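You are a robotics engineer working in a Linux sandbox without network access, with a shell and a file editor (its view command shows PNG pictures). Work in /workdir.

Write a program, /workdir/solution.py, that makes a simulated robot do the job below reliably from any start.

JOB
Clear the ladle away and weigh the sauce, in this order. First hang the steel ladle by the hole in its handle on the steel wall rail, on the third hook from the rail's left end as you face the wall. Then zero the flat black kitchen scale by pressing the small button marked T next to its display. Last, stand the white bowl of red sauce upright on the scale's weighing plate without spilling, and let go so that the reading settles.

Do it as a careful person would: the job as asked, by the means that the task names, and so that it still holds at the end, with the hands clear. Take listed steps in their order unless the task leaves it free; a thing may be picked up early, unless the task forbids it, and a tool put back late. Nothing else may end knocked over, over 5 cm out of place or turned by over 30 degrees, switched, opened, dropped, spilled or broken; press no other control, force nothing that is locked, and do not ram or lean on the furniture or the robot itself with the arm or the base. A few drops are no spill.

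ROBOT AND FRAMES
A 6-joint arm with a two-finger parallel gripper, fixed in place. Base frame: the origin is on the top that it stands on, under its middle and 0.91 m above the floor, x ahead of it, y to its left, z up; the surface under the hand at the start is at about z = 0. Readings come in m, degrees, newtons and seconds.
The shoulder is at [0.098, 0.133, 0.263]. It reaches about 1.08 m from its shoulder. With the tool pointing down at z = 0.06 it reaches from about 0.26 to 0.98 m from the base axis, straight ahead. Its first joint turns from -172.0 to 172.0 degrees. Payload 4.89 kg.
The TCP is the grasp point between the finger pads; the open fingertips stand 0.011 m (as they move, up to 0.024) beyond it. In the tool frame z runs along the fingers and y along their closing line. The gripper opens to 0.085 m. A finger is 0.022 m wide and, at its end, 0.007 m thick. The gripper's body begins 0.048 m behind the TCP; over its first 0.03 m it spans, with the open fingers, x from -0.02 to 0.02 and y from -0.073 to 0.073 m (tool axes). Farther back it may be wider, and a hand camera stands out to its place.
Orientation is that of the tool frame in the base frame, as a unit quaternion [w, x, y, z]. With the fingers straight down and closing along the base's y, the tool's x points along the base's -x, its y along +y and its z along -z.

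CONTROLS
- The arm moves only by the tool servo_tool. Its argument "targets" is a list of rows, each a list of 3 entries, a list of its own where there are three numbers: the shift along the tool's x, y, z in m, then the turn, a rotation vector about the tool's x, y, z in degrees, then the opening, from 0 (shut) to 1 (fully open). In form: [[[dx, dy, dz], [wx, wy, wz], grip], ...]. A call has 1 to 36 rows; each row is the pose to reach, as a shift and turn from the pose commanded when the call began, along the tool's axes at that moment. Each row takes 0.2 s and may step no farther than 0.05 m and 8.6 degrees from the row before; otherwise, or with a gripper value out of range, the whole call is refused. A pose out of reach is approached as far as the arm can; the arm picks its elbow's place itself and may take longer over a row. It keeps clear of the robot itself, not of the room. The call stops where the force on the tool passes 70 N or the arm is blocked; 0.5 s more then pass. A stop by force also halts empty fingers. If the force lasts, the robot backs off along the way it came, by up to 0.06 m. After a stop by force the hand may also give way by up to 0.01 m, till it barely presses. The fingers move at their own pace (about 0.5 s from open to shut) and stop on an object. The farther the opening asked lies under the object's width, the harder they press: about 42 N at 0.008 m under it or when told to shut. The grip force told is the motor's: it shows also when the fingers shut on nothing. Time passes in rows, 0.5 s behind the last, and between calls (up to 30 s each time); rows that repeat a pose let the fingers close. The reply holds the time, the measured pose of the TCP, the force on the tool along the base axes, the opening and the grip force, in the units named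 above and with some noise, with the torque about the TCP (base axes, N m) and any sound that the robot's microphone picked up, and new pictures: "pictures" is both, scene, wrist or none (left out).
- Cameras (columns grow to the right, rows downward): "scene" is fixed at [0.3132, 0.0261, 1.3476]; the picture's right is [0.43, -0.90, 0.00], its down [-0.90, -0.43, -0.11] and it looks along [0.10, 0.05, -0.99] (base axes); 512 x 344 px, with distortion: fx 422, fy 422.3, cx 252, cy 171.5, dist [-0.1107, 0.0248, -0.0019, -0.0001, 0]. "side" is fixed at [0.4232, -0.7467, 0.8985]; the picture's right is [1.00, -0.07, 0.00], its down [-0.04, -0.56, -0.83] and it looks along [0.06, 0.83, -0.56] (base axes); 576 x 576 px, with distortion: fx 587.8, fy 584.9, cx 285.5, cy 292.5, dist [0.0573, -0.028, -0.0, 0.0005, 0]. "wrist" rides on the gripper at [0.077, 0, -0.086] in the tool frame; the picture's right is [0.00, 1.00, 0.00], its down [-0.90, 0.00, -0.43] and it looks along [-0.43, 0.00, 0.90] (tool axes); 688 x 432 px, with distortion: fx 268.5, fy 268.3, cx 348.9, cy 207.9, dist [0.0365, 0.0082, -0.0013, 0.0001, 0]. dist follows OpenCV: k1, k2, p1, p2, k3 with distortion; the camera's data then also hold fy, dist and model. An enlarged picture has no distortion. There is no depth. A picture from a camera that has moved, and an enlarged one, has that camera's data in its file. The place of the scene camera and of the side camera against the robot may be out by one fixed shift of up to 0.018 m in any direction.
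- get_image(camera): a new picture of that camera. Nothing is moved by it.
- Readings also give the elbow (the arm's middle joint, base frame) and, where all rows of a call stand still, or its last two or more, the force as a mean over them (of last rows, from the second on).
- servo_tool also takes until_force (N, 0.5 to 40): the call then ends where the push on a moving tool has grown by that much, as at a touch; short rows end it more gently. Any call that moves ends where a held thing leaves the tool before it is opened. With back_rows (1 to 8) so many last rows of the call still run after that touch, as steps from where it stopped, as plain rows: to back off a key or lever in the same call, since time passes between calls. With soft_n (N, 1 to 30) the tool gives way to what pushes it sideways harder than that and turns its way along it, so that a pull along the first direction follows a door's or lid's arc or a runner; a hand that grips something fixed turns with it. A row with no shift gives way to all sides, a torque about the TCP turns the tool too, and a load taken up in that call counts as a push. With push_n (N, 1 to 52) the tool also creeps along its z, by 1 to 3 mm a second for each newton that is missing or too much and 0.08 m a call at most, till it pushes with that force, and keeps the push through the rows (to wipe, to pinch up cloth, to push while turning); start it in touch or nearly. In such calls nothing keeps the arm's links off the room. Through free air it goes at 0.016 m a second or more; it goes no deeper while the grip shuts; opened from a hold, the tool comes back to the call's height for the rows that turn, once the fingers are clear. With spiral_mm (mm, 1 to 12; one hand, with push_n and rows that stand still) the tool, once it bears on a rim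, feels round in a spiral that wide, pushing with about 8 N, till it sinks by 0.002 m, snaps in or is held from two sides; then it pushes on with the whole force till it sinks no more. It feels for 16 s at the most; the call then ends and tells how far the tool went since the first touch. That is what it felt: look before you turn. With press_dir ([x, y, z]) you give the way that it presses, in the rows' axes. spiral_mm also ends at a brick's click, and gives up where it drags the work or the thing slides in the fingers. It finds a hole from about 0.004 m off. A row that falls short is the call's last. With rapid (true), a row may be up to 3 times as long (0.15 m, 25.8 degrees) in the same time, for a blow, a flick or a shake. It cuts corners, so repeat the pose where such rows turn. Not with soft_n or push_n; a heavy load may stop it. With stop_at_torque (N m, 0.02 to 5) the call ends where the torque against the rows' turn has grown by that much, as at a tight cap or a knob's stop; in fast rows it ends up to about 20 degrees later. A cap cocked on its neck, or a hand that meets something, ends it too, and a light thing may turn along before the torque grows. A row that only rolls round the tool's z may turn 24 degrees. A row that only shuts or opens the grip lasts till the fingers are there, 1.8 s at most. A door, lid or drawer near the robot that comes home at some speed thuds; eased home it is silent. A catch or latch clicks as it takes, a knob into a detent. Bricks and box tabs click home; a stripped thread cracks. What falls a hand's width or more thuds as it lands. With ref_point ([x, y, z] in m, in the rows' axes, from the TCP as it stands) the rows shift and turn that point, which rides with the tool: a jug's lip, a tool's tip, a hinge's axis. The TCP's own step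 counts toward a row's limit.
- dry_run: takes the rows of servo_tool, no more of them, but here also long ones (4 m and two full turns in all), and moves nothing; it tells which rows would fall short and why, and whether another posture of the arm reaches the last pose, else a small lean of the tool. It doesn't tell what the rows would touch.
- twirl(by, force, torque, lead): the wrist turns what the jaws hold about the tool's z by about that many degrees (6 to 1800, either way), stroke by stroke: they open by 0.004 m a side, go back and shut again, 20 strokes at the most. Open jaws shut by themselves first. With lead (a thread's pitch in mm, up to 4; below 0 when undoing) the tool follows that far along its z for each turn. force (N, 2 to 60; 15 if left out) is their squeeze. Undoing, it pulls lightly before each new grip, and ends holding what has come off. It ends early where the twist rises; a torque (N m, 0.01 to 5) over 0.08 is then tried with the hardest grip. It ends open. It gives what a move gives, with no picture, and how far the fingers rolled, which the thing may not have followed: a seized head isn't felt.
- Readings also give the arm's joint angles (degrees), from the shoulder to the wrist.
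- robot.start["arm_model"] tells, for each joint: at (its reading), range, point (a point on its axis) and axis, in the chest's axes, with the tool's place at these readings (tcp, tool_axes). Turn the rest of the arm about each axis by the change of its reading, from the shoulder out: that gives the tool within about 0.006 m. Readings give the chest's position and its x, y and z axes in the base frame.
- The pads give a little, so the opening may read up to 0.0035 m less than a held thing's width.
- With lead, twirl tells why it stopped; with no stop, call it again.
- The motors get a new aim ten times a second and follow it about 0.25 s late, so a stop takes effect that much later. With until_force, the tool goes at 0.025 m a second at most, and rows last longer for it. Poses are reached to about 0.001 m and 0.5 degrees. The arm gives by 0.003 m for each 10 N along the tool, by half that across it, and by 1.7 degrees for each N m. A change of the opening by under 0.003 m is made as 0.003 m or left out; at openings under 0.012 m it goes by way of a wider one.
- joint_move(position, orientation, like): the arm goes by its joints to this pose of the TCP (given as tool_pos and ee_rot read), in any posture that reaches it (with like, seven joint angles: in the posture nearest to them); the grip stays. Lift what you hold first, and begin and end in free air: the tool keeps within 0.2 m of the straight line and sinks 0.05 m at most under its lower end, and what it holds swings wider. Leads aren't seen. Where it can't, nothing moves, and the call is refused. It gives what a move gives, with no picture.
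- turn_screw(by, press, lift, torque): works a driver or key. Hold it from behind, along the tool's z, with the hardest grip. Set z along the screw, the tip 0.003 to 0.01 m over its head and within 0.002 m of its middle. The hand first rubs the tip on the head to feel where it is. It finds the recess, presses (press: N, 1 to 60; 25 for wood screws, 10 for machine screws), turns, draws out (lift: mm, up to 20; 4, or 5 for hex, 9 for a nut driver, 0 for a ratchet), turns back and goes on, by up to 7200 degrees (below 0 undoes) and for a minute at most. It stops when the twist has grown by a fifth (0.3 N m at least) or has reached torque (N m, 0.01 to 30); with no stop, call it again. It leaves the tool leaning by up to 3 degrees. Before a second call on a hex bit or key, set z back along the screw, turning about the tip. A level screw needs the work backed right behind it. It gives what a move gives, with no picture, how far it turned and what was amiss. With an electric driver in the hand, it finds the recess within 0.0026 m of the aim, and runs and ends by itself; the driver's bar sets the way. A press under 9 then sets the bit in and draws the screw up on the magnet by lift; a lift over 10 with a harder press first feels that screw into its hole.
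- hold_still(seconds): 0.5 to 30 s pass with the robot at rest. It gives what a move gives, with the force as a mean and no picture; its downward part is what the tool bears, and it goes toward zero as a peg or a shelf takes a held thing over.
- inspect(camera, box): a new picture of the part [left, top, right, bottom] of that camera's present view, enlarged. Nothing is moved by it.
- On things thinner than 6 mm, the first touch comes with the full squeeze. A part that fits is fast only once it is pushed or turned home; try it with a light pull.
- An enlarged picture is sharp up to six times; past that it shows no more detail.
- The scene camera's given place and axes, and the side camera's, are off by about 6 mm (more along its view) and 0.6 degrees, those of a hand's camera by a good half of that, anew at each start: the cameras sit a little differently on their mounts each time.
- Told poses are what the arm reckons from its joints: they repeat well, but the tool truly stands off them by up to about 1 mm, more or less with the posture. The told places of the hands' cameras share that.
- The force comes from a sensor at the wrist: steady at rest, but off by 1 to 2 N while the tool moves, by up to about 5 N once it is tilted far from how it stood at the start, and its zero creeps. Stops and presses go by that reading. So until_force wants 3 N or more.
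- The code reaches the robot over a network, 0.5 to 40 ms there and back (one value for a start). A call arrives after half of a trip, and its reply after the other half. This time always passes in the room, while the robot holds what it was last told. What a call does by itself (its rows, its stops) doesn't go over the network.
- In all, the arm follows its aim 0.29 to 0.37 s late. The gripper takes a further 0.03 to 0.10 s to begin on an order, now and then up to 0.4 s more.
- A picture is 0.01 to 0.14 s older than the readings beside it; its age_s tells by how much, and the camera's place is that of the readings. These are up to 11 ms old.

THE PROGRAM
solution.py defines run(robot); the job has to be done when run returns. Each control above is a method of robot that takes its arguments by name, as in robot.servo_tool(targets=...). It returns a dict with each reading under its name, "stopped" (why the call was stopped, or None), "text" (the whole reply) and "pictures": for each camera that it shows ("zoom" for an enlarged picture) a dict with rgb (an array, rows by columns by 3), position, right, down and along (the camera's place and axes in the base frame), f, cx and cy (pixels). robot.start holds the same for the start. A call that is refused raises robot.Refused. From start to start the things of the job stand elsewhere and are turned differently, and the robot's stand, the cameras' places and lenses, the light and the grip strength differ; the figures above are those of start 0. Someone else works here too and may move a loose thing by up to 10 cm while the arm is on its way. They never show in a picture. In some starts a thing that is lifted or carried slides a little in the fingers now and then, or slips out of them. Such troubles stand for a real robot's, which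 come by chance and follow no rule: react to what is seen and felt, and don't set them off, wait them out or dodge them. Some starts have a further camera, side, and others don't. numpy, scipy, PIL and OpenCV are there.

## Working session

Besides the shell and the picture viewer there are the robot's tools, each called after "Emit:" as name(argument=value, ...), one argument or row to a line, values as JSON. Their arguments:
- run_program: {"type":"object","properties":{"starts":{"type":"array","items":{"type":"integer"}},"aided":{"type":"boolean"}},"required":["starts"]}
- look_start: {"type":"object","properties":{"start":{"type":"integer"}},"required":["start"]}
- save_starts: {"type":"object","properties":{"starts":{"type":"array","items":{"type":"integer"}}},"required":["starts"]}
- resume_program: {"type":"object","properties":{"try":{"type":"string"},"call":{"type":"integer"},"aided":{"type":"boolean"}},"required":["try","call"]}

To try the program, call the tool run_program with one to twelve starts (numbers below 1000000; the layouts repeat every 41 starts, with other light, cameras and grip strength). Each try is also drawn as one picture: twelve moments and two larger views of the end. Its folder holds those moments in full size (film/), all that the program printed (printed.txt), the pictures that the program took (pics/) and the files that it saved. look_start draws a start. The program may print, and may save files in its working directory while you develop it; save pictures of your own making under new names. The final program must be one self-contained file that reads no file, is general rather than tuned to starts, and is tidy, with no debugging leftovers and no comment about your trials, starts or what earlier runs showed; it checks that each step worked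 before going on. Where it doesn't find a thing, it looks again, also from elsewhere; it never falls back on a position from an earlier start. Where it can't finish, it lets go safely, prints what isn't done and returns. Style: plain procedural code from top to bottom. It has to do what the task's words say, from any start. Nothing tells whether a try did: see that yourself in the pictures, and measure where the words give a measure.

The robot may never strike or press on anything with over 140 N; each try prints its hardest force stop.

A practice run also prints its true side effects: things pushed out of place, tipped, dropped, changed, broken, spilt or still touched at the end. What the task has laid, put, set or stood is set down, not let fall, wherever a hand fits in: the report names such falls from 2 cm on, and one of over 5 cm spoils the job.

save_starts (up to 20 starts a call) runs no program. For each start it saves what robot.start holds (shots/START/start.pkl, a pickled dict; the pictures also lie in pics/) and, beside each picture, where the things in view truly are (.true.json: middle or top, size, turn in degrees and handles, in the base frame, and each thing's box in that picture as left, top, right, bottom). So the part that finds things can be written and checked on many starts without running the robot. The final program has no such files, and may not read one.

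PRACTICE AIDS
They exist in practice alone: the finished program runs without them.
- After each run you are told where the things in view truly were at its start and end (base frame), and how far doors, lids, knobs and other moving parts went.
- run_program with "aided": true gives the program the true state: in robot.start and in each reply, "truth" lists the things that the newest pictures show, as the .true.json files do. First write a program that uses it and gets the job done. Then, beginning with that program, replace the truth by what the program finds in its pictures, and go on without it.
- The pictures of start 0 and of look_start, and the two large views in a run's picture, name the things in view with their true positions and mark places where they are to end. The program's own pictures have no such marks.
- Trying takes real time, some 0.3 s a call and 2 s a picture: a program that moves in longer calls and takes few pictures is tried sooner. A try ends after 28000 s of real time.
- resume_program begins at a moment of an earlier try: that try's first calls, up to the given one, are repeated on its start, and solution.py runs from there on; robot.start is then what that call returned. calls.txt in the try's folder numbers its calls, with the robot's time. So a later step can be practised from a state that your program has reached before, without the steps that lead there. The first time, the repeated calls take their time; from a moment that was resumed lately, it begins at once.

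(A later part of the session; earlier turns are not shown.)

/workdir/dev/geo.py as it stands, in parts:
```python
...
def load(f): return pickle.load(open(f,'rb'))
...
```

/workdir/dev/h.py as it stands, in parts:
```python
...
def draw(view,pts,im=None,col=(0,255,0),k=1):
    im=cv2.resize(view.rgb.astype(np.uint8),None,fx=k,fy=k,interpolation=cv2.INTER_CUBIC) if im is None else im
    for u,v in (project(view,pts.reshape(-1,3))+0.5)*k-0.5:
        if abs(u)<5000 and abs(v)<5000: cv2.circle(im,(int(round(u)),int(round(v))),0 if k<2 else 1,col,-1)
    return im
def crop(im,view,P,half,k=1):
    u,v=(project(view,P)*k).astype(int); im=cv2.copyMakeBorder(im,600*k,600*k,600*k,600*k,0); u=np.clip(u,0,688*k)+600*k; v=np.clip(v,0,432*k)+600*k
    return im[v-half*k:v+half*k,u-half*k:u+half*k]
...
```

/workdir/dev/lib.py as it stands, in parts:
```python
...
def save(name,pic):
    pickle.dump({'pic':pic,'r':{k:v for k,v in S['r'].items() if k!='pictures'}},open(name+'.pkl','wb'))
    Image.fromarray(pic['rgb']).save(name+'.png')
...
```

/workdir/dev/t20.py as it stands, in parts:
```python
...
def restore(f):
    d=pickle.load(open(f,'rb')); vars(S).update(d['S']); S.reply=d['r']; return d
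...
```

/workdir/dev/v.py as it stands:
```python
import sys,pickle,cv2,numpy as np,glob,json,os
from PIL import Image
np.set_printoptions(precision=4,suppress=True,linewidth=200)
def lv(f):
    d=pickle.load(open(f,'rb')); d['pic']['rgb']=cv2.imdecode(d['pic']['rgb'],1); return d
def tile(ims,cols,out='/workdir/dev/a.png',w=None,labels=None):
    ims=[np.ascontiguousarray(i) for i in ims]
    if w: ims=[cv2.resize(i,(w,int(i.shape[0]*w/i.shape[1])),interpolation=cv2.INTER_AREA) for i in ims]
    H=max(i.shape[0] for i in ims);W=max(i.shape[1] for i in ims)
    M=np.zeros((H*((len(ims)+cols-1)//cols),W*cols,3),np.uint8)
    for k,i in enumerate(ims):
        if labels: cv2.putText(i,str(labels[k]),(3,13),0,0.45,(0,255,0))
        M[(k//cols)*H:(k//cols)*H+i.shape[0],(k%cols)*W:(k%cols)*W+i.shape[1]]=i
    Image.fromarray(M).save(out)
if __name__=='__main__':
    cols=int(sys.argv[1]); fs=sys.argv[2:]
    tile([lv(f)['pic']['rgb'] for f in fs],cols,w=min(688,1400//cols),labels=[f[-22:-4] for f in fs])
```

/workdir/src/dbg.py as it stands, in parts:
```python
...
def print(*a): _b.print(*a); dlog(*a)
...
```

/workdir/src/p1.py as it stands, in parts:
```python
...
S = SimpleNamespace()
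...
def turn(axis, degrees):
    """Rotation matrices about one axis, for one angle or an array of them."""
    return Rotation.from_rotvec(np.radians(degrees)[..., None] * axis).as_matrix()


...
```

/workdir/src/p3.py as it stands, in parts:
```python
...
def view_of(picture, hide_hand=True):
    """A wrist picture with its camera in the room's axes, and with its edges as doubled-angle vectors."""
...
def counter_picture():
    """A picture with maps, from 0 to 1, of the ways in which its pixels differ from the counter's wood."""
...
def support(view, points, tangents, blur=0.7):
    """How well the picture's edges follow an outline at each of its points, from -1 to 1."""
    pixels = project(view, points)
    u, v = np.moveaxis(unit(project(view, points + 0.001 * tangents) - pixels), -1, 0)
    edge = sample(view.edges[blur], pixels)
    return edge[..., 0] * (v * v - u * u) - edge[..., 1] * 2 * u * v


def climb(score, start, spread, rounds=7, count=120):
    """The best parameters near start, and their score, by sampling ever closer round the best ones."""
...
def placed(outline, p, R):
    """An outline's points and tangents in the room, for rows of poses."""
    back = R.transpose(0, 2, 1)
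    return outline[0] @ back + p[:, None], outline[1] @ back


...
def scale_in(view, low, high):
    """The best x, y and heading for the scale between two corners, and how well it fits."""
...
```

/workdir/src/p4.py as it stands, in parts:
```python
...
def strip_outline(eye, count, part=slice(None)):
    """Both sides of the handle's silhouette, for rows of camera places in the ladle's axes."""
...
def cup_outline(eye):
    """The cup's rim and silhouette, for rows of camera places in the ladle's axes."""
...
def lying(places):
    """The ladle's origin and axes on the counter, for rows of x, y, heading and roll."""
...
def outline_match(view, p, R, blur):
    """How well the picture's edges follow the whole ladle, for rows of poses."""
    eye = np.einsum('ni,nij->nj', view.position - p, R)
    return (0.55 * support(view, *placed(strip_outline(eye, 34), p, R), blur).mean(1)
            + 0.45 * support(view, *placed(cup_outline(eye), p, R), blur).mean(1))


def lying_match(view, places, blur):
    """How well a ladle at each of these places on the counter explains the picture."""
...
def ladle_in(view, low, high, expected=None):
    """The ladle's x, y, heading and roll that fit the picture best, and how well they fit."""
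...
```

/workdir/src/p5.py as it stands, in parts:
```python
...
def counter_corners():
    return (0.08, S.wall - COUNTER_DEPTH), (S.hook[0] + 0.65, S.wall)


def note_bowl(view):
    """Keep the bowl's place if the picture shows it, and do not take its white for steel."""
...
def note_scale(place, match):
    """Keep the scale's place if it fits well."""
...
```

```bash
cd /workdir; cat lm.sh; sh lm.sh 031 | head -42 | cut -c1-170; grep -n "pic " runs/031_start25/log.txt | tail -16 | cut -c1-80
```

```text
for f in runs/$1*/log.txt; do echo == $f; grep "^ladle\|^grip room\|^rake\|FORCED\|left the tool\|blocked\|its limit\|REFUSED\|Not done$2" $f | cut -c1-120; done | sed 's/\([0-9]\.[0-9][0-9][0-9]\)[0-9]*/\1/g; s/  */ /g'
== runs/031_start25/log.txt
ladle [ 0.148 0.306 8.515 36.425] 0.605
grip room False -0.017 1 117
rake 0.010 1 3 50 35 180 [0.049 0.042 0.034 0.027]
ladle [ 0.149 0.237 8.086 37.879] 0.645
ladle [ 0.149 0.236 7.888 38.420] 0.592
grip room False 0.020 1 29
ladle [ 0.150 0.243 -0.262 59.372 ] 0.605
grip room False 0.024 1 29
 servo t=101 [0.199 0.249 0.078] [ 22 9 0 144 124 79 -160] w 0.0 F [-0.2, -1.8, 1.8] stopped in row 5: the h
ladle [ 0.135 0.250 -16.059 104.942] 0.522
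ladle [ 0.137 0.249 -15.656 92.679] 0.574
grip room False 0.005 1 29
 servo t=136 [0.34 0.105 0.08 ] [ -29 6 0 151 133 67 -120] w 0.0 F [-1.1, -0.9, 0.8] stopped in row 13: the 
ladle [ 0.273 -0.049 -107.809 14.881] 0.360
ladle [ 0.202 -0.195 53.511 -73.552] 0.311
ladle far [ 0.340 0.182 -84.340 -41.787] 0.505
ladle [ 0.339 0.182 -84.366 -40.889] 0.503
grip room True 0.018 1 1
 servo t=174 [0.338 0.185 0.078] [ 19 11 0 146 154 102 103] w 0.0 F [1.0, -0.7, -0.3] stopped in row 7: the held thi
ladle [ 0.338 0.188 -72.856 -101.070] 0.422
grip room True 0.019 1 3
 servo t=190 [0.337 0.19 0.078] [ 15 9 0 149 158 95 88] w 0.0 F [1.1, -0.6, -0.1] stopped in row 7: the held thi
ladle [ 0.300 0.181 -61.745 48.282] 0.613
ladle [ 0.300 0.180 -61.965 39.062] 0.645
grip room True 0.009 -1 3
 servo t=223 [0.3 0.182 0.127] [ 15 17 0 123 -39 -95 -103] w 0.0 F [0.5, -0.4, -0.2] stopped in row 5: the h
ladle [ 0.333 0.204 -73.666 -44.095] 0.540
ladle [ 0.333 0.204 -73.769 -41.757] 0.521
grip room True 0.013 1 3
ladle [ 0.344 0.117 -92.437 -70.454] 0.492
ladle [ 0.345 0.117 -92.936 -65.173] 0.518
grip room True 0.034 1 0
 servo t=336 [0.345 0.123 0.071] [ 13 13 0 147 154 109 107] w 0.0 F [1.6, -0.9, 0.4] stopped in row 6: the held thin
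ladle [ 0.310 0.112 -86.343 44.942] 0.535
ladle [ 0.311 0.112 -86.570 48.645] 0.579
grip room True 0.020 1 1
 servo t=362 [0.506 0.112 0.239] [-15 -6 0 149 176 68 22] w 0.0 F [0.8, 1.1, -0.7] stopped in row 11: the held thi
ladle [ 0.583 -0.040 -81.747 -68.128] 0.360
ladle [ 0.299 -0.142 -76.463 40.477] 0.363
ladle [ 0.683 -0.203 168.53 155.521] 0.291
ladle far [ 1.066 0.343 -177.899 52.661] 0.377
308:  pic 44 find_ladle>overview>counter_picture
312:  pic 45 find_ladle>overview>counter_picture
316:  pic 46 find_ladle>overview>counter_picture
320:  pic 47 find_ladle>overview>counter_picture
324:  pic 48 find_ladle>overview>counter_picture
329:  pic 49 find_ladle>look_at>counter_picture
335:  pic 50 find_ladle>overview>counter_picture
340:  pic 51 find_ladle>overview>counter_picture
344:  pic 52 find_ladle>look_at>counter_picture
348:  pic 53 find_ladle>overview>counter_picture
352:  pic 54 find_ladle>overview>counter_picture
356:  pic 55 find_ladle>overview>counter_picture
360:  pic 56 find_ladle>overview>counter_picture
365:  pic 57 _body>hang_ladle>ladle_hangs
369:  pic 58 _body>hang_ladle>ladle_hangs
373:  pic 59 _body>hang_ladle>ladle_hangs
```

```bash
cd /workdir/dev; python v.py 2 ../runs/031_start25/v{52,51,43,45}.pkl; sed -n 36,66p ../runs/031_start25/log.txt | cut -c1-150
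```

```text
  servo t=88 [0.226 0.212 0.186] [ 11 -25   0 147 111  80 -27] w 0.04 F [-0.2, -0.9, 0.5]  
  servo t=94 [0.229 0.25  0.081] [  20   11    0  140  122   80 -163] w 0.04 F [-0.2, -1.5, 2.0]  
  servo t=97 [0.2   0.249 0.03 ] [  22   19    0  145  136   79 -160] w 0.04 F [0.2, -1.5, 2.2]  
  servo t=98 [0.2   0.249 0.031] [  22   19    0  145  136   79 -160] w 0.0075 F [-0.8, -1.8, 9.2]  
  hold_ t=99 [0.2   0.249 0.031] [  22   19    0  145  136   80 -160] w 0.0075 F [-0.3, -1.9, 9.3]  
  servo t=101 [0.199 0.249 0.078] [  22    9    0  144  124   79 -160] w 0.0 F [-0.2, -1.8, 1.8] stopped in row 5: the held thing left the tool; the c
  hold_ t=102 [0.199 0.249 0.078] [  22    9    0  144  124   79 -160] w 0.0 F [-0.4, -1.8, 1.8]  
  servo t=104 [0.199 0.249 0.078] [  22    9    0  144  124   79 -160] w 0.0852 F [-0.3, -1.6, 1.5]  
  servo t=106 [0.263 0.23  0.076] [  13   20    0  131  108   79 -156] w 0.0852 F [0.2, -1.6, 3.3]  
  servo t=110 [0.251 0.221 0.173] [ 22 -20   0 149 129  90 -38] w 0.0852 F [0.2, 0.2, -0.2]  
  pic 5 find_ladle>look_at>counter_picture
ladle [  0.1357   0.2507 -16.0593 104.9426] 0.5221927706286609
  servo t=113 [0.251 0.221 0.173] [ 22 -20   0 149 129  90 -38] w 0.0852 F [0.7, 0.3, -0.5]  
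  servo t=116 [0.323 0.178 0.178] [ -2 -21   0 150 131  78 -14] w 0.0852 F [-0.5, 0.1, -0.5]  
  servo t=117 [0.209 0.208 0.198] [ 11 -30   0 147 106  80  -4] w 0.0852 F [0.1, -1.0, 0.6]  
  pic 6 find_ladle>look_at>counter_picture
ladle [  0.1373   0.2493 -15.6563  92.6797] 0.5743599588061548
grip room False 0.005643387970704778 1 29
  servo t=120 [0.209 0.208 0.198] [ 11 -30   0 147 106  80  -4] w 0.04 F [0.0, -0.9, 0.6]  
  servo t=126 [0.212 0.238 0.08 ] [  14    6    0  148  127   76 -154] w 0.04 F [-0.3, -1.7, 1.7]  
  servo t=129 [0.181 0.244 0.03 ] [  17   17    0  152  143   75 -151] w 0.04 F [0.2, -1.4, 2.1]  
  servo t=131 [0.181 0.244 0.03 ] [  17   17    0  152  143   75 -151] w 0.0036 F [-0.2, -1.5, 2.2]  
  hold_ t=132 [0.181 0.244 0.03 ] [  17   17    0  152  143   75 -151] w 0.0036 F [-0.1, -1.3, 2.1]  
  servo t=134 [0.181 0.245 0.079] [  17    4    0  150  129   74 -151] w 0.0036 F [0.0, -1.3, 0.7]  
  servo t=136 [0.34  0.105 0.08 ] [ -29    6    0  151  133   67 -120] w 0.0 F [-1.1, -0.9, 0.8] stopped in row 13: the held thing left the tool; the 
  hold_ t=138 [0.34  0.105 0.08 ] [ -29    6    0  151  133   68 -120] w 0.0 F [-1.2, -0.3, 0.8]  
  servo t=139 [0.34  0.105 0.08 ] [ -29    6    0  151  133   68 -120] w 0.0852 F [-1.0, -0.6, 1.0]  
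  servo t=146 [0.337 0.106 0.177] [  7 -13   0 145 130 105  97] w 0.0852 F [0.5, -0.6, -0.6]  
  pic 7 find_ladle>look_at>counter_picture
ladle [   0.2737   -0.0496 -107.8092   14.8811] 0.3607111993385225
  servo t=149 [0.337 0.106 0.177] [  7 -13   0 145 130 105  97] w 0.0852 F [0.4, -0.5, -0.5]  
```

View /workdir/dev/a.png

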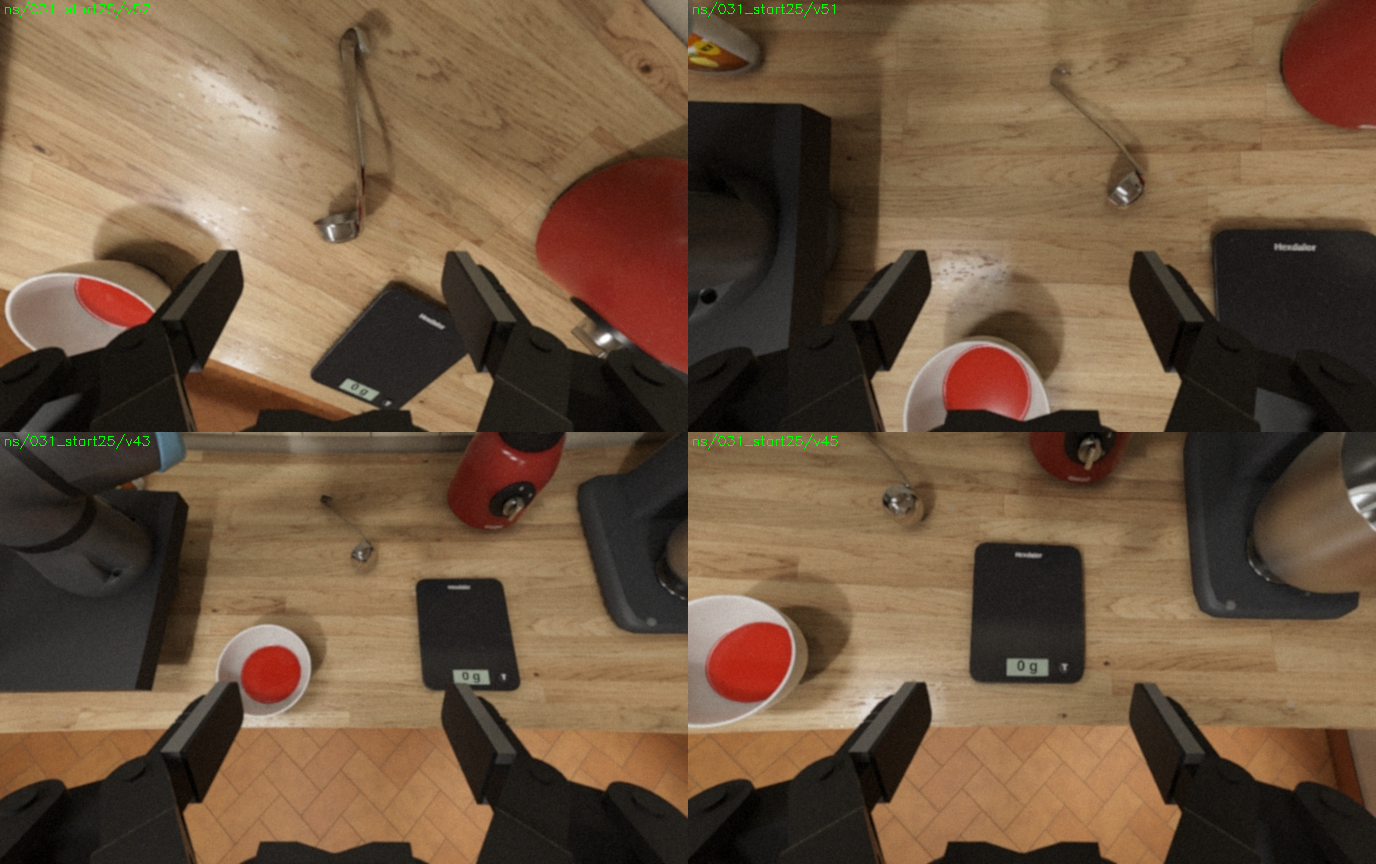

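```bash
cd /workdir; sed -n 128,200p runs/031_start25/log.txt | grep -v "pic " | cut -c1-135; for f in runs/02[5-8]_start*/log.txt; do echo -n "$(echo $f | cut -d/ -f2): lifts $(grep -c '^grip room' $f) slips $(grep -c 'left the tool' $f); "; done
```

```text
ladle [  0.3331   0.2042 -73.769  -41.7574] 0.521222174113876
grip room True 0.013012151147658975 1 3
  servo t=248 [0.332 0.173 0.192] [  8 -16   0 144 127  90  82] w 0.0408 F [0.6, -0.5, 0.1]  
  servo t=249 [0.331 0.21  0.088] [ 18   8   0 147 154  95  92] w 0.0408 F [0.8, -0.6, 0.8]  
  servo t=252 [0.333 0.205 0.028] [ 18  22   0 149 171  95  92] w 0.0408 F [0.2, -0.2, 0.7]  
  servo t=254 [0.332 0.206 0.028] [ 18  22   0 149 171  95  92] w 0.0036 F [1.2, -0.1, 0.5]  
  servo t=256 [0.333 0.205 0.078] [ 18  10   0 148 157  95  92] w 0.0036 F [0.4, -0.4, -0.7]  
curl [ 0.0571 -0.0132  0.0116  2.1825 12.1027] 0.682693998299623 [-0.0465 -0.0335 -0.4532]
  servo t=258 [0.332 0.205 0.128] [ 18  -1   0 145 145  95  92] w 0.0036 F [1.2, 0.2, -0.9]  
hang room 0.009196588269547307 1 0
  servo t=260 [0.259 0.2   0.173] [  4   0   0 134  94  78  69] w 0.0036 F [0.0, -1.7, 1.6]  
  servo t=264 [0.379 0.211 0.284] [-31   4   0 136  52  30  45] w 0.0036 F [-1.1, -0.3, 2.7]  
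  servo t=266 [0.328 0.223 0.353] [-36  -2   0 140  26  32  40] w 0.0036 F [-0.1, -0.5, 3.2]  
  servo t=268 [0.351 0.2   0.484] [-35 -17   0 118  15  36  15] w 0.004 F [-1.0, -0.6, 2.2]  
hang room 0.009196588269547307 1 0
  servo t=270 [0.352 0.23  0.484] [-29 -18   0 119  15  30  16] w 0.004 F [-0.9, -1.4, 2.7]  
  hold_ t=271 [0.352 0.23  0.484] [-29 -18   0 119  16  30  16] w 0.004 F [-1.0, -1.3, 2.8]  
hook [-0.0003  0.0005  0.0008] 0.447365266848571
curl [ 0.0261 -0.0119 -0.0099 33.3901 10.0857] 0.18513240878397522 [-0.0042 -0.0682 -0.0036]
hang room 0.009137182336475612 1 0
  servo t=272 [0.352 0.23  0.484] [-29 -18   0 119  15  30  15] w 0.004 F [-1.1, -1.1, 2.8]  
  hold_ t=273 [0.352 0.23  0.484] [-29 -18   0 119  15  30  15] w 0.004 F [-1.0, -1.4, 2.7]  
hook [-0.     -0.0001 -0.0004] 0.44575768799811644
curl [ 0.0251 -0.0122 -0.0086 33.0536 10.455 ] 0.18679561591988905 [-0.0056 -0.0669 -0.004 ]
hang room 0.009174583196851424 1 0
  servo t=275 [0.351 0.231 0.485] [-29 -18   0 119  15  30  16] w 0.004 F [-1.5, -1.4, 2.1]  
  hold_ t=276 [0.351 0.231 0.485] [-29 -18   0 119  15  30  16] w 0.004 F [-1.3, -1.3, 2.2]  
hook [0.0002 0.0001 0.0004] 0.45082441790986305
curl [ 0.0261 -0.012  -0.0092 33.2477 10.2417] 0.19072451524957945 [-0.0056 -0.0664 -0.0028]
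hang room 0.009151576631005652 1 0
  servo t=277 [0.352 0.231 0.485] [-29 -18   0 119  15  30  15] w 0.004 F [-1.5, -0.7, 2.1]  
  hold_ t=278 [0.352 0.231 0.485] [-29 -18   0 119  15  30  15] w 0.004 F [-1.2, -1.1, 2.2]  
hook [-0.0001 -0.0003  0.0002] 0.4445128146450572
curl [ 0.024  -0.0123 -0.0075 33.0658 10.5709] 0.18855289070948433 [-0.0055 -0.0649 -0.0051]
hang room 0.00909154866349822 1 0
  servo t=280 [0.352 0.23  0.486] [-29 -18   0 119  15  30  16] w 0.004 F [-1.5, -0.6, 2.3]  
  hold_ t=281 [0.352 0.23  0.486] [-29 -18   0 119  15  30  16] w 0.004 F [-1.5, -0.6, 2.5]  
hook [-0.0001  0.0001 -0.0003] 0.44411774080812577
curl [ 0.0262 -0.0119 -0.0099 33.0328 10.2066] 0.1890654769332955 [-0.0049 -0.068  -0.0019]
hang room 0.009132000513952881 1 0
  servo t=282 [0.351 0.23  0.484] [-30 -18   0 119  15  30  16] w 0.004 F [-1.2, -0.5, 2.8]  
  hold_ t=283 [0.351 0.23  0.484] [-30 -18   0 119  15  30  16] w 0.004 F [-1.1, -0.4, 3.1]  
hook [0.0002 0.0003 0.0002] 0.446493275983413
curl [ 0.0241 -0.0125 -0.0069 32.9247 10.7145] 0.18664278580526678 [-0.0069 -0.0654 -0.0053]
hang room 0.009142962286761695 1 0
  servo t=284 [0.352 0.231 0.485] [-29 -18   0 119  15  30  16] w 0.004 F [-1.2, -0.8, 2.2]  
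  hold_ t=285 [0.352 0.231 0.485] [-29 -18   0 119  15  30  16] w 0.004 F [-1.6, -0.8, 2.3]  
hook [ 0.  0. -0.] 0.43966965004822245
curl [ 0.0261 -0.0119 -0.0097 33.2948 10.3882] 0.18686369414999904 [-0.0047 -0.0672 -0.0025]
hang room 0.009151525145060999 1 0
  servo t=287 [0.352 0.231 0.485] [-29 -18   0 119  15  30  15] w 0.004 F [-1.4, -1.1, 2.4]  
  hold_ t=288 [0.352 0.231 0.485] [-29 -18   0 119  15  30  15] w 0.004 F [-1.4, -1.0, 2.5]  
hook [-0.     -0.0003 -0.0003] 0.45046133248181786
curl [ 0.0251 -0.0123 -0.0087 33.1209 10.4922] 0.18343699606265862 [-0.0053 -0.0661 -0.0035]
hang room 0.009153466050322107 1 0
  servo t=289 [0.352 0.23  0.484] [-29 -18   0 119  15  30  16] w 0.004 F [-0.8, -1.3, 2.7]  
  hold_ t=290 [0.352 0.23  0.484] [-29 -18   0 119  15  30  16] w 0.004 F [-1.0, -1.1, 2.7]  
hook [-0.0001  0.0003  0.0004] 0.4474171683726334
curl [ 0.0263 -0.012  -0.0099 33.0388 10.1555] 0.1848492212168598 [-0.0046 -0.0683 -0.0037]
hang room 0.009140384608457182 1 0
  servo t=292 [0.352 0.231 0.485] [-29 -18   0 119  15  30  16] w 0.004 F [-1.4, -1.0, 2.7]  
  hold_ t=293 [0.352 0.231 0.485] [-29 -18   0 119  15  30  16] w 0.004 F [-1.2, -1.1, 2.5]  
025_start1: lifts 2 slips 0; 025_start12: lifts 3 slips 0; 025_start2: lifts 2 slips 0; 025_start25: lifts 5 slips 3; 025_start27: lifts 2 slips 0; 025_start33: lifts 2 slips 0; 026_start27: lifts 3 slips 0; 026_start3: lifts 5 slips 2; 026_start33: lifts 4 slips 1; 026_start4: lifts 4 slips 0; 026_start5: lifts 3 slips 0; 027_start10: lifts 3 slips 0; 027_start11: lifts 3 slips 0; 027_start13: lifts 3 slips 0; 027_start6: lifts 3 slips 0; 027_start8: lifts 3 slips 0; 028_start14: lifts 9 slips 0; 028_start15: lifts 4 slips 1; 028_start16: lifts 8 slips 4; 028_start25: lifts 14 slips 0; 
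```

```bash
cd /workdir/dev; cat t30.py; cat > t42.py <<'E'
from t20 import *
ims=[]
for f in ('031_start25/v52','031_start25/v51','031_start25/v06'):
    d=restore(f'/workdir/runs/{f}.pkl'); d['pic']['rgb']=cv2.imdecode(d['pic']['rgb'],1); v=view_of(d['pic']); picture=lambda: v; v=counter_picture()
    g=np.array([0.426,0.158,-57.4,103.4]) if '06' not in f else np.array([0.1373,0.2493,-15.66,92.7])
    def free(rows):
        return np.column_stack([rows[:,0],rows[:,1],rows[:,2]]), turn(Z,rows[:,3])@turn(Y,rows[:,4])@turn(X,rows[:,5])
    p,R=lying(g); pitch=np.degrees(-np.arcsin(R[0,2,0]))
    best=max([climb(lambda r:outline_match(v,*free(r),0.7),climb(lambda r:outline_match(v,*free(r),3),[g[0],g[1],p[0,2],g[2],pitch,ro],[0.005,0.005,0.005,3,4,15],8)[0],[0.002,0.002,0.002,1,2,6],10) for ro in (60,90,110,130,150,-60,-110)],key=lambda f:f[1])
    print(f,'lying',p,pitch,outline_match(v,p,R,0.7),lying_match(v,g[None],0.7),'free',best)
    for (p,R) in ((p,R),free(best[0][None])):
        eye=np.einsum('ni,nij->nj',v.position-p,R)
        pts=np.vstack([placed(strip_outline(eye,34),p,R)[0][0],placed(cup_outline(eye),p,R)[0][0]])
        ims.append(crop(draw(v,pts,k=2),v,p[0]+0.04*R[0,:,0],115 ,2))
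tile(ims,3)
E
python t42.py
```

```text
from t20 import *
import h,sys
for f in sys.argv[1:]:
    d=restore(f); d['pic']['rgb']=cv2.imdecode(d['pic']['rgb'],1)
    h.picture=lambda **k: view_of(d['pic'])
    v=counter_picture(); print(ladle_in(v,*counter_corners()))
    tile([v.rgb.astype(np.uint8),np.dstack([v.steel*255]*3).astype(np.uint8)],2)Traceback (most recent call last):
  File "/workdir/dev/t42.py", line 4, in <module>
    d=restore(f'/workdir/runs/{f}.pkl'); d['pic']['rgb']=cv2.imdecode(d['pic']['rgb'],1); v=view_of(d['pic']); picture=lambda: v; v=counter_picture()
                                                                                                                                    ~~~~~~~~~~~~~~~^^
  File "p3", line 60, in counter_picture
  File "p3", line 55, in picture
AttributeError: 'types.SimpleNamespace' object has no attribute 'robot'
```

View /workdir/dev/a.png

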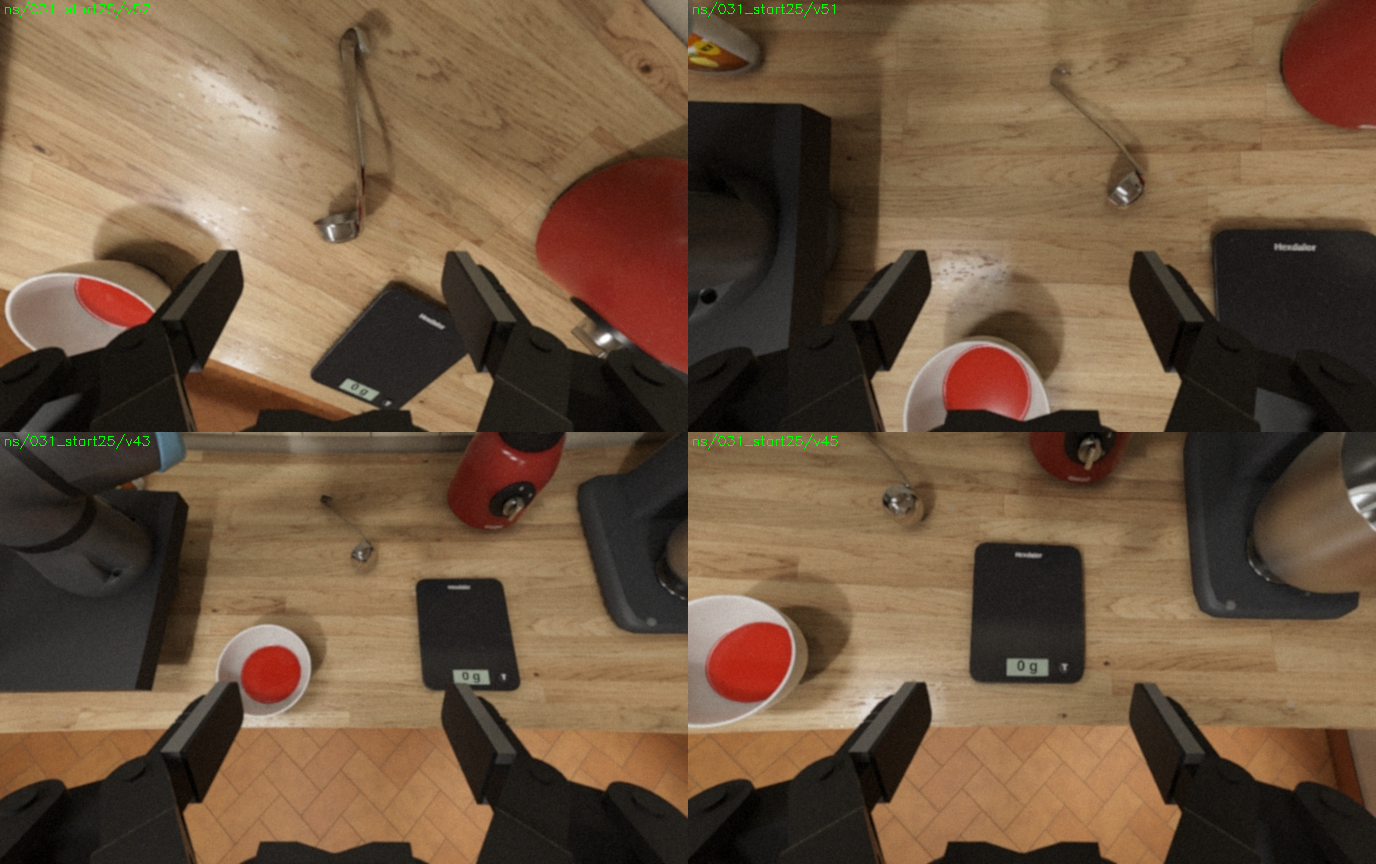

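```bash
cd /workdir/dev; sed -i 's/picture=lambda: v; v=counter/h.picture=lambda: v; v=counter/; s/^from t20 import \*/from t20 import *\nimport h/' t42.py; grep -n "pic " ../runs/031_start25/log.txt | sed -n 14,19p; cat >> t42.py <<'E'
a=np.array(Image.open('a.png'))
b=np.hstack([lv(f'/workdir/runs/031_start25/v{k}.pkl')['pic']['rgb'] for k in (15,16)])
Image.fromarray(np.vstack([cv2.resize(a,(1032,688)).repeat(1,1)[:, :1376] if False else cv2.copyMakeBorder(cv2.resize(a,(1032,688)),0,0,0,1376-1032,0),b])).save('a.png')
E
python t42.py
```

```text
113:  pic 14 _body>hang_ladle
123:  pic 15 find_ladle>look_at>counter_picture
127:  pic 16 find_ladle>look_at>counter_picture
135:  pic 17 _body>hang_ladle
146:  pic 18 _body>hang_ladle>bring_to_hook
152:  pic 19 _body>hang_ladle>bring_to_hook
031_start25/v52 lying [[0.426  0.158  0.0182]] -7.276793739548811 [0.354] [0.3334] free (array([  0.4261,   0.1592,   0.015 , -57.5666,  -9.9295, 105.2256]), np.float64(0.3849543229207262))
031_start25/v51 lying [[0.426  0.158  0.0182]] -7.276793739548811 [0.2815] [0.2739] free (array([  0.4253,   0.1615,   0.0127, -53.478 ,   2.4502, 112.8007]), np.float64(0.4402815098843357))
031_start25/v06 lying [[0.1373 0.2493 0.0168]] -6.696171653113868 [0.5542] [0.574] free (array([  0.138 ,   0.2476,   0.0239, -14.4058,  -1.4485,  94.2283]), np.float64(0.5715193037100126))
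```

View /workdir/dev/a.png

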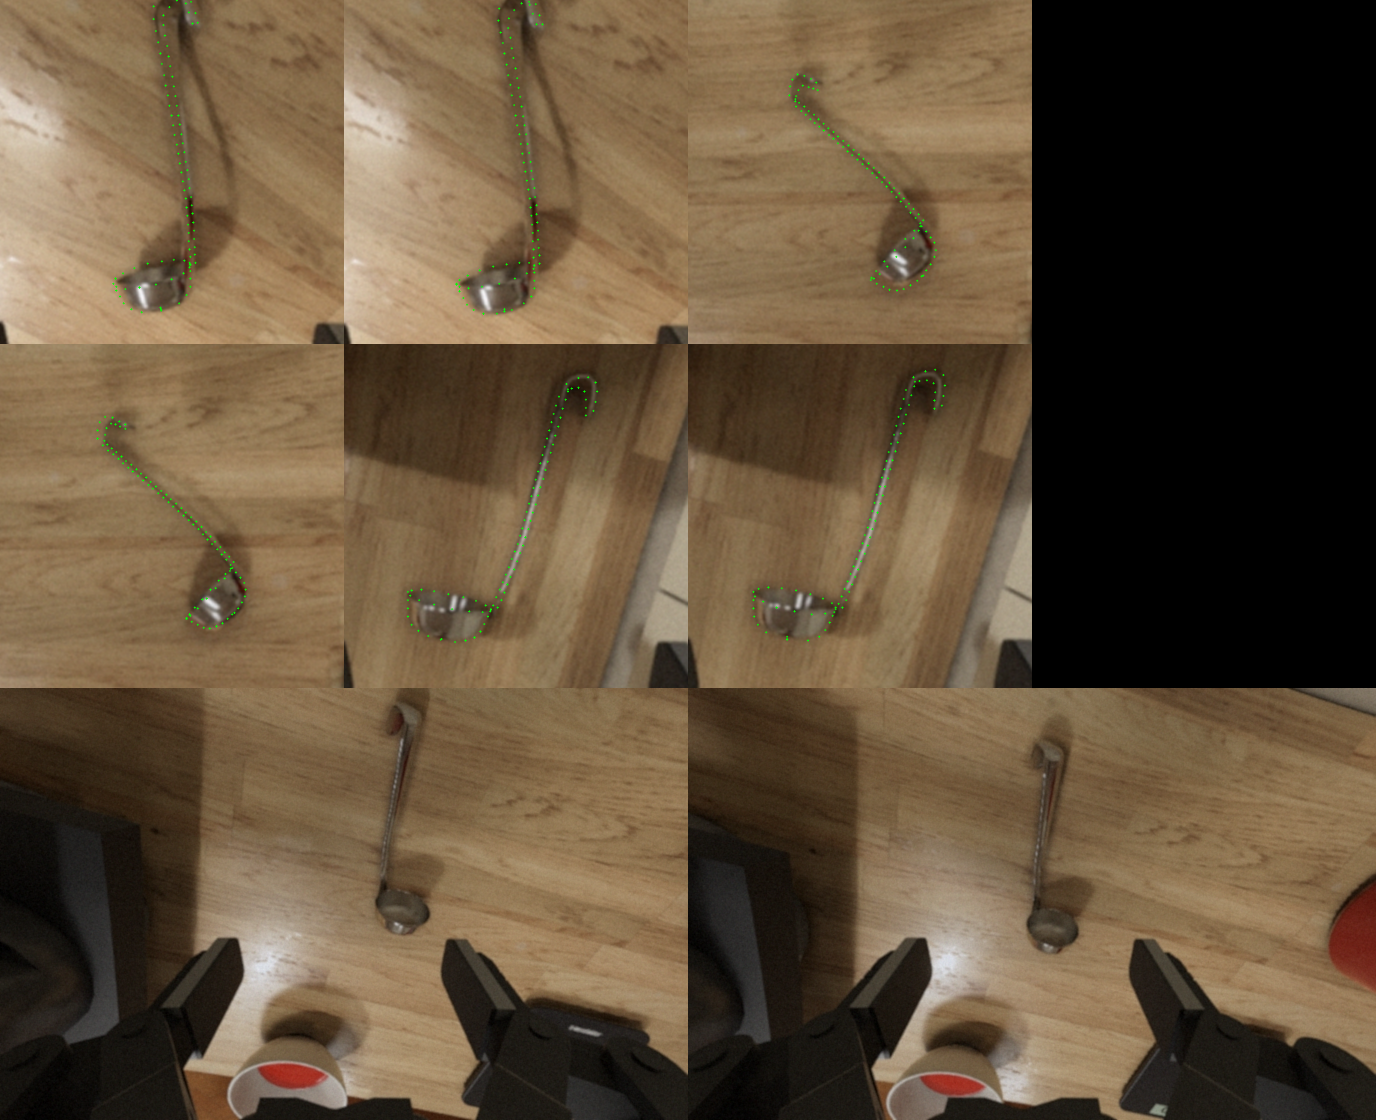

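```bash
cd /workdir/dev; python v.py 2 ../runs/031_start25/v{17,18}.pkl; sed -n 200,232p ../runs/031_start25/log.txt | grep -v "pic " | cut -c1-150 | tail -18
```

```text
hook [-0.0004  0.0001 -0.001 ] 0.45179378664264996
curl [ 0.0262 -0.0118 -0.0098 33.1951 10.1637] 0.19007924529841286 [-0.0043 -0.0676 -0.0018]
  servo t=299 [0.352 0.23  0.485] [-29 -18   0 119  15  30  16] w 0.004 F [-1.1, -1.1, 3.4]  
  servo t=302 [0.352 0.151 0.484] [-43 -16   0 117  15  44  14] w 0.004 F [-0.8, -0.8, 2.9]  
  hold_ t=304 [0.352 0.151 0.484] [-43 -16   0 117  15  44  14] w 0.004 F [-1.0, -0.4, 2.8]  
  servo t=305 [0.352 0.151 0.484] [-43 -16   0 117  15  44  14] w 0.004 F [-1.0, -0.6, 2.9]  
  servo t=309 [0.3   0.116 0.104] [ -5   0   0 145 124  89  78] w 0.0032 F [0.0, -1.1, 0.8]  
  servo t=311 [0.368 0.15  0.078] [  9  12   0 152 173  99 111] w 0.0032 F [1.2, -0.6, -1.1]  
  hold_ t=312 [0.368 0.15  0.078] [  9  12   0 152 173  99 111] w 0.0032 F [0.9, -0.7, -1.0]  
  servo t=314 [0.368 0.151 0.028] [ 10  27   0 152 187  99 111] w 0.0032 F [0.9, -0.3, -0.7]  
  servo t=316 [0.368 0.151 0.028] [ 10  27   0 152 187  99 111] w 0.04 F [0.7, -0.3, 0.2]  
  servo t=318 [0.357 0.16  0.097] [ 12   7   0 152 166  99 113] w 0.04 F [0.7, -0.7, -0.7]  
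  servo t=320 [0.357 0.16  0.097] [ 12   7   0 152 166  99 113] w 0.0852 F [0.5, -0.7, -0.8]  
  servo t=321 [0.374 0.121 0.186] [ -2 -13   0 142 130  90  88] w 0.0852 F [0.6, -0.5, -0.3]  
ladle [  0.3446   0.117  -92.4375 -70.4549] 0.4921137312988721
  servo t=324 [0.374 0.121 0.186] [ -2 -13   0 142 130  90  88] w 0.0852 F [0.4, -0.7, -0.3]  
  servo t=325 [0.341 0.112 0.186] [  8 -13   0 143 128 105 101] w 0.0852 F [1.3, -0.6, 0.4]  
ladle [  0.3456   0.1178 -92.9365 -65.1735] 0.5189291453600879
```

View /workdir/dev/a.png

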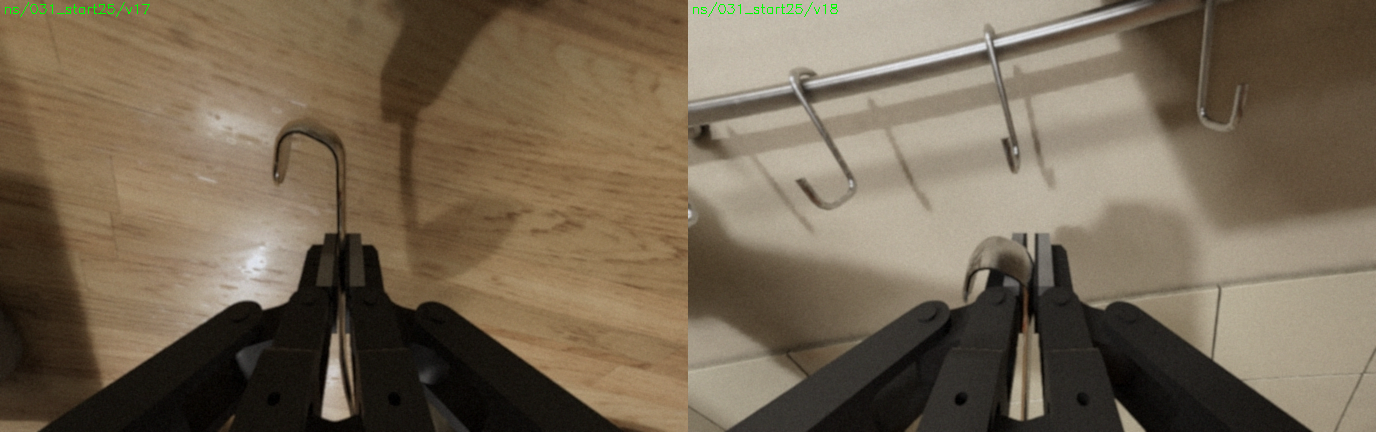

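```bash
cd /workdir/dev; cat > t43.py <<'E'
from t20 import *
import h,sys,re
def view_from(f):
    d=restore(f); d['pic']['rgb']=cv2.imdecode(d['pic']['rgb'],1)
    h.picture=lambda **k: view_of(d['pic'])
    v=counter_picture(); 
    if S.scale is None: note_scale(*scale_in(v,*counter_corners()))
    note_bowl(v); return d,v
def parts(v,place):
    p,R=lying(place); eye=np.einsum('ni,nij->nj',v.position-p,R)
    a=support(v,*placed(strip_outline(eye,34),p,R),0.7).mean(); b=support(v,*placed(cup_outline(eye),p,R),0.7).mean()
    tot=lying_match(v,place[None],0.7)[0]
    return a,b,(tot-0.8*(0.55*a+0.45*b)-0.015*(np.cos(np.radians(place[3]))-1))/0.2
def job(f):
    S.random=np.random.default_rng(0)
    d,v=view_from(f)
    t=[x for x in (d['truth'] or []) if x['name']=='sauce ladle']
    place,m=ladle_in(v,*counter_corners())
    p,R=lying(place); c=p[0]+R[0]@(0.038,0,0.015)
    err=np.linalg.norm((np.array(t[0]['centre'])@S.axes-c)[:2]) if t else -1
    return f,d['who'],err,place,m,parts(v,place),(np.array(t[0]['centre'])@S.axes if t else None)
def dataset():
    fs=[]
    for log in sorted(glob.glob('/workdir/runs/0[2-9]*/log.txt')):
        run=os.path.basename(os.path.dirname(log))
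        if int(run[:3])<25 or run.startswith('030'): continue
        ks=[int(l.split()[1]) for l in open(log) if l.startswith('  pic') and ('find_ladle' in l or 'survey' in l)]
        if run=='028_start25': ks=ks[:5]
        fs+=[os.path.dirname(log)+'/v%02d.pkl'%k for k in ks]
    return fs
if __name__=='__main__':
    from multiprocessing import Pool
    fs=dataset(); print(len(fs))
    with Pool(2) as P: res=P.map(job,fs)
    pickle.dump(res,open('t43.pkl','wb'))
E
time OMP_NUM_THREADS=1 python t43.py; cat > t44.py <<'E'
import pickle,numpy as np
np.set_printoptions(precision=2,suppress=True,linewidth=200)
res=pickle.load(open('t43.pkl','rb'))
good=[r for r in res if 0<=r[2]<0.025]; bad=[r for r in res if not 0<=r[2]<0.025]
print(len(good),len(bad))
for r in sorted(good,key=lambda r:r[4])[:12]: print('T',r[0][14:-4],r[1][-24:-16],'%.3f'%r[4],np.array(r[5]),r[3])
for r in sorted(bad,key=lambda r:-r[4])[:45]: print('F',r[0][14:-4],r[1][-24:-16],'%.3f'%r[4],np.array(r[5]),r[3],r[6])
E
python t44.py
```

```text
162
128 34
T 031_start25/v54 overview 0.308 [0.31 0.34 0.33] [  0.42   0.16 -56.8   93.3 ]
T 031_start25/v46 overview 0.313 [0.32 0.34 0.34] [  0.42   0.16 -56.76  94.78]
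T 031_start25/v44 overview 0.346 [0.39 0.35 0.35] [  0.42   0.16 -56.85 107.75]
T 027_start6/v19 >look_at 0.349 [0.56 0.05 0.48] [ 0.3   0.1  35.9  79.02]
T 026_start4/v19 >look_at 0.352 [0.53 0.11 0.5 ] [  0.46   0.1   37.08 105.64]
T 025_start25/v11 >look_at 0.354 [0.33 0.19 0.76] [   0.45    0.35 -167.57  -79.93]
T 031_start25/v51 overview 0.355 [0.38 0.37 0.35] [  0.42   0.16 -57.15 105.72]
T 028_start16/v04 >look_at 0.384 [0.53 0.18 0.5 ] [  0.33   0.03  90.35 -86.84]
T 031_start25/v11 >look_at 0.413 [0.49 0.47 0.2 ] [  0.34   0.19 -73.58 -81.46]
T 025_start25/v12 >look_at 0.442 [0.61 0.4  0.26] [   0.46    0.33 -175.25 -106.39]
T 028_start15/v11 overview 0.447 [0.54 0.3  0.53] [  0.64   0.08 158.38  31.21]
T 028_start15/v13 >look_at 0.450 [0.48 0.5  0.38] [  0.64   0.08 145.33  94.15]
F 031_start25/v48 overview 0.456 [0.54 0.35 0.48] [  0.06   0.32 -62.49  54.25] [0.44 0.12 0.02]
F 031_start25/v56 overview 0.455 [0.54 0.35 0.48] [  0.06   0.32 -62.16  47.41] [0.44 0.12 0.02]
F 028_start16/v38 >look_at 0.430 [0.36 0.48 0.51] [   0.51   -0.02 -140.86  -35.74] [0.49 0.37 0.02]
F 031_start25/v32 >look_at 0.424 [0.58 0.18 0.52] [  0.32   0.1  -77.59 -20.31] [0.3  0.07 0.03]
F 031_start25/v33 >look_at 0.417 [0.25 0.34 0.93] [   0.27   -0.04 -104.53   29.7 ] [0.3  0.07 0.03]
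F 031_start25/v42 >look_at 0.410 [0.59 0.3  0.26] [ 0.58 -0.12 82.3  74.99] [0.44 0.12 0.02]
F 025_start12/v05 >look_at 0.409 [0.57 0.17 0.48] [  0.6    0.05 -76.56  -2.08] [0.32 0.13 0.03]
F 028_start16/v05 >look_at 0.398 [0.51 0.24 0.44] [  0.6    0.03 -74.73 -40.51] [0.36 0.06 0.03]
F 026_start4/v04 >look_at 0.393 [0.47 0.34 0.33] [  0.41  -0.16 -32.93  31.61] [0.53 0.15 0.03]
F 031_start25/v43 overview 0.387 [0.37 0.35 0.6 ] [   1.06    0.33 -179.9   107.5 ] [0.44 0.12 0.02]
F 025_start1/v05 >look_at 0.385 [0.49 0.18 0.56] [  0.58   0.12 -96.34 -73.6 ] [0.55 0.09 0.02]
F 026_start4/v05 >look_at 0.384 [0.5  0.15 0.61] [   0.52    0.13 -114.79  -74.89] [0.53 0.12 0.03]
F 031_start25/v37 >look_at 0.381 [0.34 0.38 0.48] [  0.58  -0.07 -77.53   3.21] [0.55 0.19 0.03]
F 028_start16/v39 overview 0.380 [0.37 0.35 0.53] [   1.11    0.45 -175.41   82.83] [0.49 0.37 0.02]
F 031_start25/v38 overview 0.378 [0.4  0.28 0.52] [   1.07    0.34 -178.01   52.37] [0.55 0.19 0.03]
F 031_start25/v50 overview 0.375 [0.43 0.25 0.49] [  1.06   0.34 178.05  14.74] [0.44 0.12 0.02]
F 031_start25/v31 >look_at 0.375 [0.46 0.28 0.47] [  0.71  -0.19 154.97 132.39] [0.36 0.08 0.03]
F 027_start6/v05 >look_at 0.374 [0.23 0.43 0.61] [ -0.06   0.33 -16.86  29.26] [0.37 0.15 0.03]
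F 027_start13/v19 >look_at 0.364 [0.31 0.35 0.52] [  0.57  -0.07 -82.26 -45.85] [ 0.42 -0.07  0.03]
F 028_start16/v20 >look_at 0.356 [0.38 0.21 0.63] [   0.3     0.01 -100.31  -84.87] [0.33 0.03 0.03]
F 027_start6/v20 >look_at 0.350 [0.57 0.08 0.41] [ 0.31  0.12 35.83 71.83] [0.33 0.11 0.03]
F 031_start25/v35 >look_at 0.347 [0.54 0.17 0.28] [  0.58  -0.03 -82.67 -53.77] [0.55 0.19 0.03]
F 031_start25/v30 >look_at 0.344 [0.43 0.22 0.42] [   0.34    0.1  -106.86   66.81] [0.36 0.08 0.03]
F 031_start25/v36 >look_at 0.341 [0.34 0.45 0.16] [  0.33  -0.15 -95.57  40.54] [0.55 0.19 0.03]
F 031_start25/v52 >look_at 0.332 [0.51 0.17 0.25] [ 0.58 -0.16 79.62 36.04] [0.44 0.12 0.02]
F 031_start25/v07 >look_at 0.329 [0.53 0.1  0.44] [   0.73   -0.2   123.34 -160.96] [0.35 0.14 0.03]
F 031_start25/v53 overview 0.316 [0.56 0.05 0.32] [  0.3   -0.26   9.22 -89.37] [0.44 0.12 0.02]
F 031_start25/v08 >look_at 0.312 [0.23 0.24 0.68] [  0.2   -0.2   53.39 -70.54] [0.35 0.14 0.03]
F 031_start25/v47 overview 0.306 [0.55 0.1  0.23] [  0.35  -0.27 168.71 108.11] [0.44 0.12 0.02]
F 031_start25/v45 overview 0.304 [0.49 0.1  0.33] [  0.29  -0.26   7.34 -75.8 ] [0.44 0.12 0.02]
F 031_start25/v55 overview 0.300 [0.57 0.07 0.2 ] [  0.34  -0.27 168.51 105.98] [0.44 0.12 0.02]
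F 028_start15/v10 >look_at 0.287 [0.17 0.41 0.32] [  0.11   0.31 -48.42   7.67] [0.6  0.1  0.02]
F 028_start14/v14 >look_at 0.280 [0.49 0.   0.33] [  0.48   0.3  158.87 -38.32] [0.52 0.28 0.03]
F 031_start25/v49 >look_at 0.275 [0.51 0.15 0.07] [  0.16   0.47 -81.16 104.22] [0.44 0.12 0.02]
real	1m54.478s
user	3m29.438s
sys	0m6.209s
```

```bash
cd /workdir/dev; cat > t45.py <<'E'
from t43 import *
ims=[]
for f in sys.argv[1:]:
    d,v=view_from(f'/workdir/runs/{f}.pkl')
    ims+=[v.rgb.astype(np.uint8),np.dstack([v.steel*255]*3).astype(np.uint8)]
tile(ims,4,w=350)
E
python t45.py 025_start12/v05 028_start16/v05 026_start4/v04 026_start4/v05 027_start6/v05 027_start13/v19 027_start6/v19 026_start4/v19 028_start16/v04 025_start1/v05 031_start25/v32 031_start25/v52; grep -A1 "pic 5 " ../runs/025_start12/log.txt ../runs/028_start16/log.txt ../runs/026_start4/log.txt ../runs/027_start6/log.txt| grep "ladle \["
```

```text
../runs/025_start12/log.txt-ladle [  0.3074   0.1712 -90.4347 -62.4525] 0.47387806857544584
../runs/028_start16/log.txt-ladle [  0.3514   0.0972 -98.598  -62.1434] 0.5359577183669826
../runs/026_start4/log.txt-ladle [   0.5393    0.159  -118.1733  -63.3597] 0.5932306035109209
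../runs/027_start6/log.txt-ladle [   0.3915    0.1896 -136.4572  -63.6352] 0.6043215950989581
```

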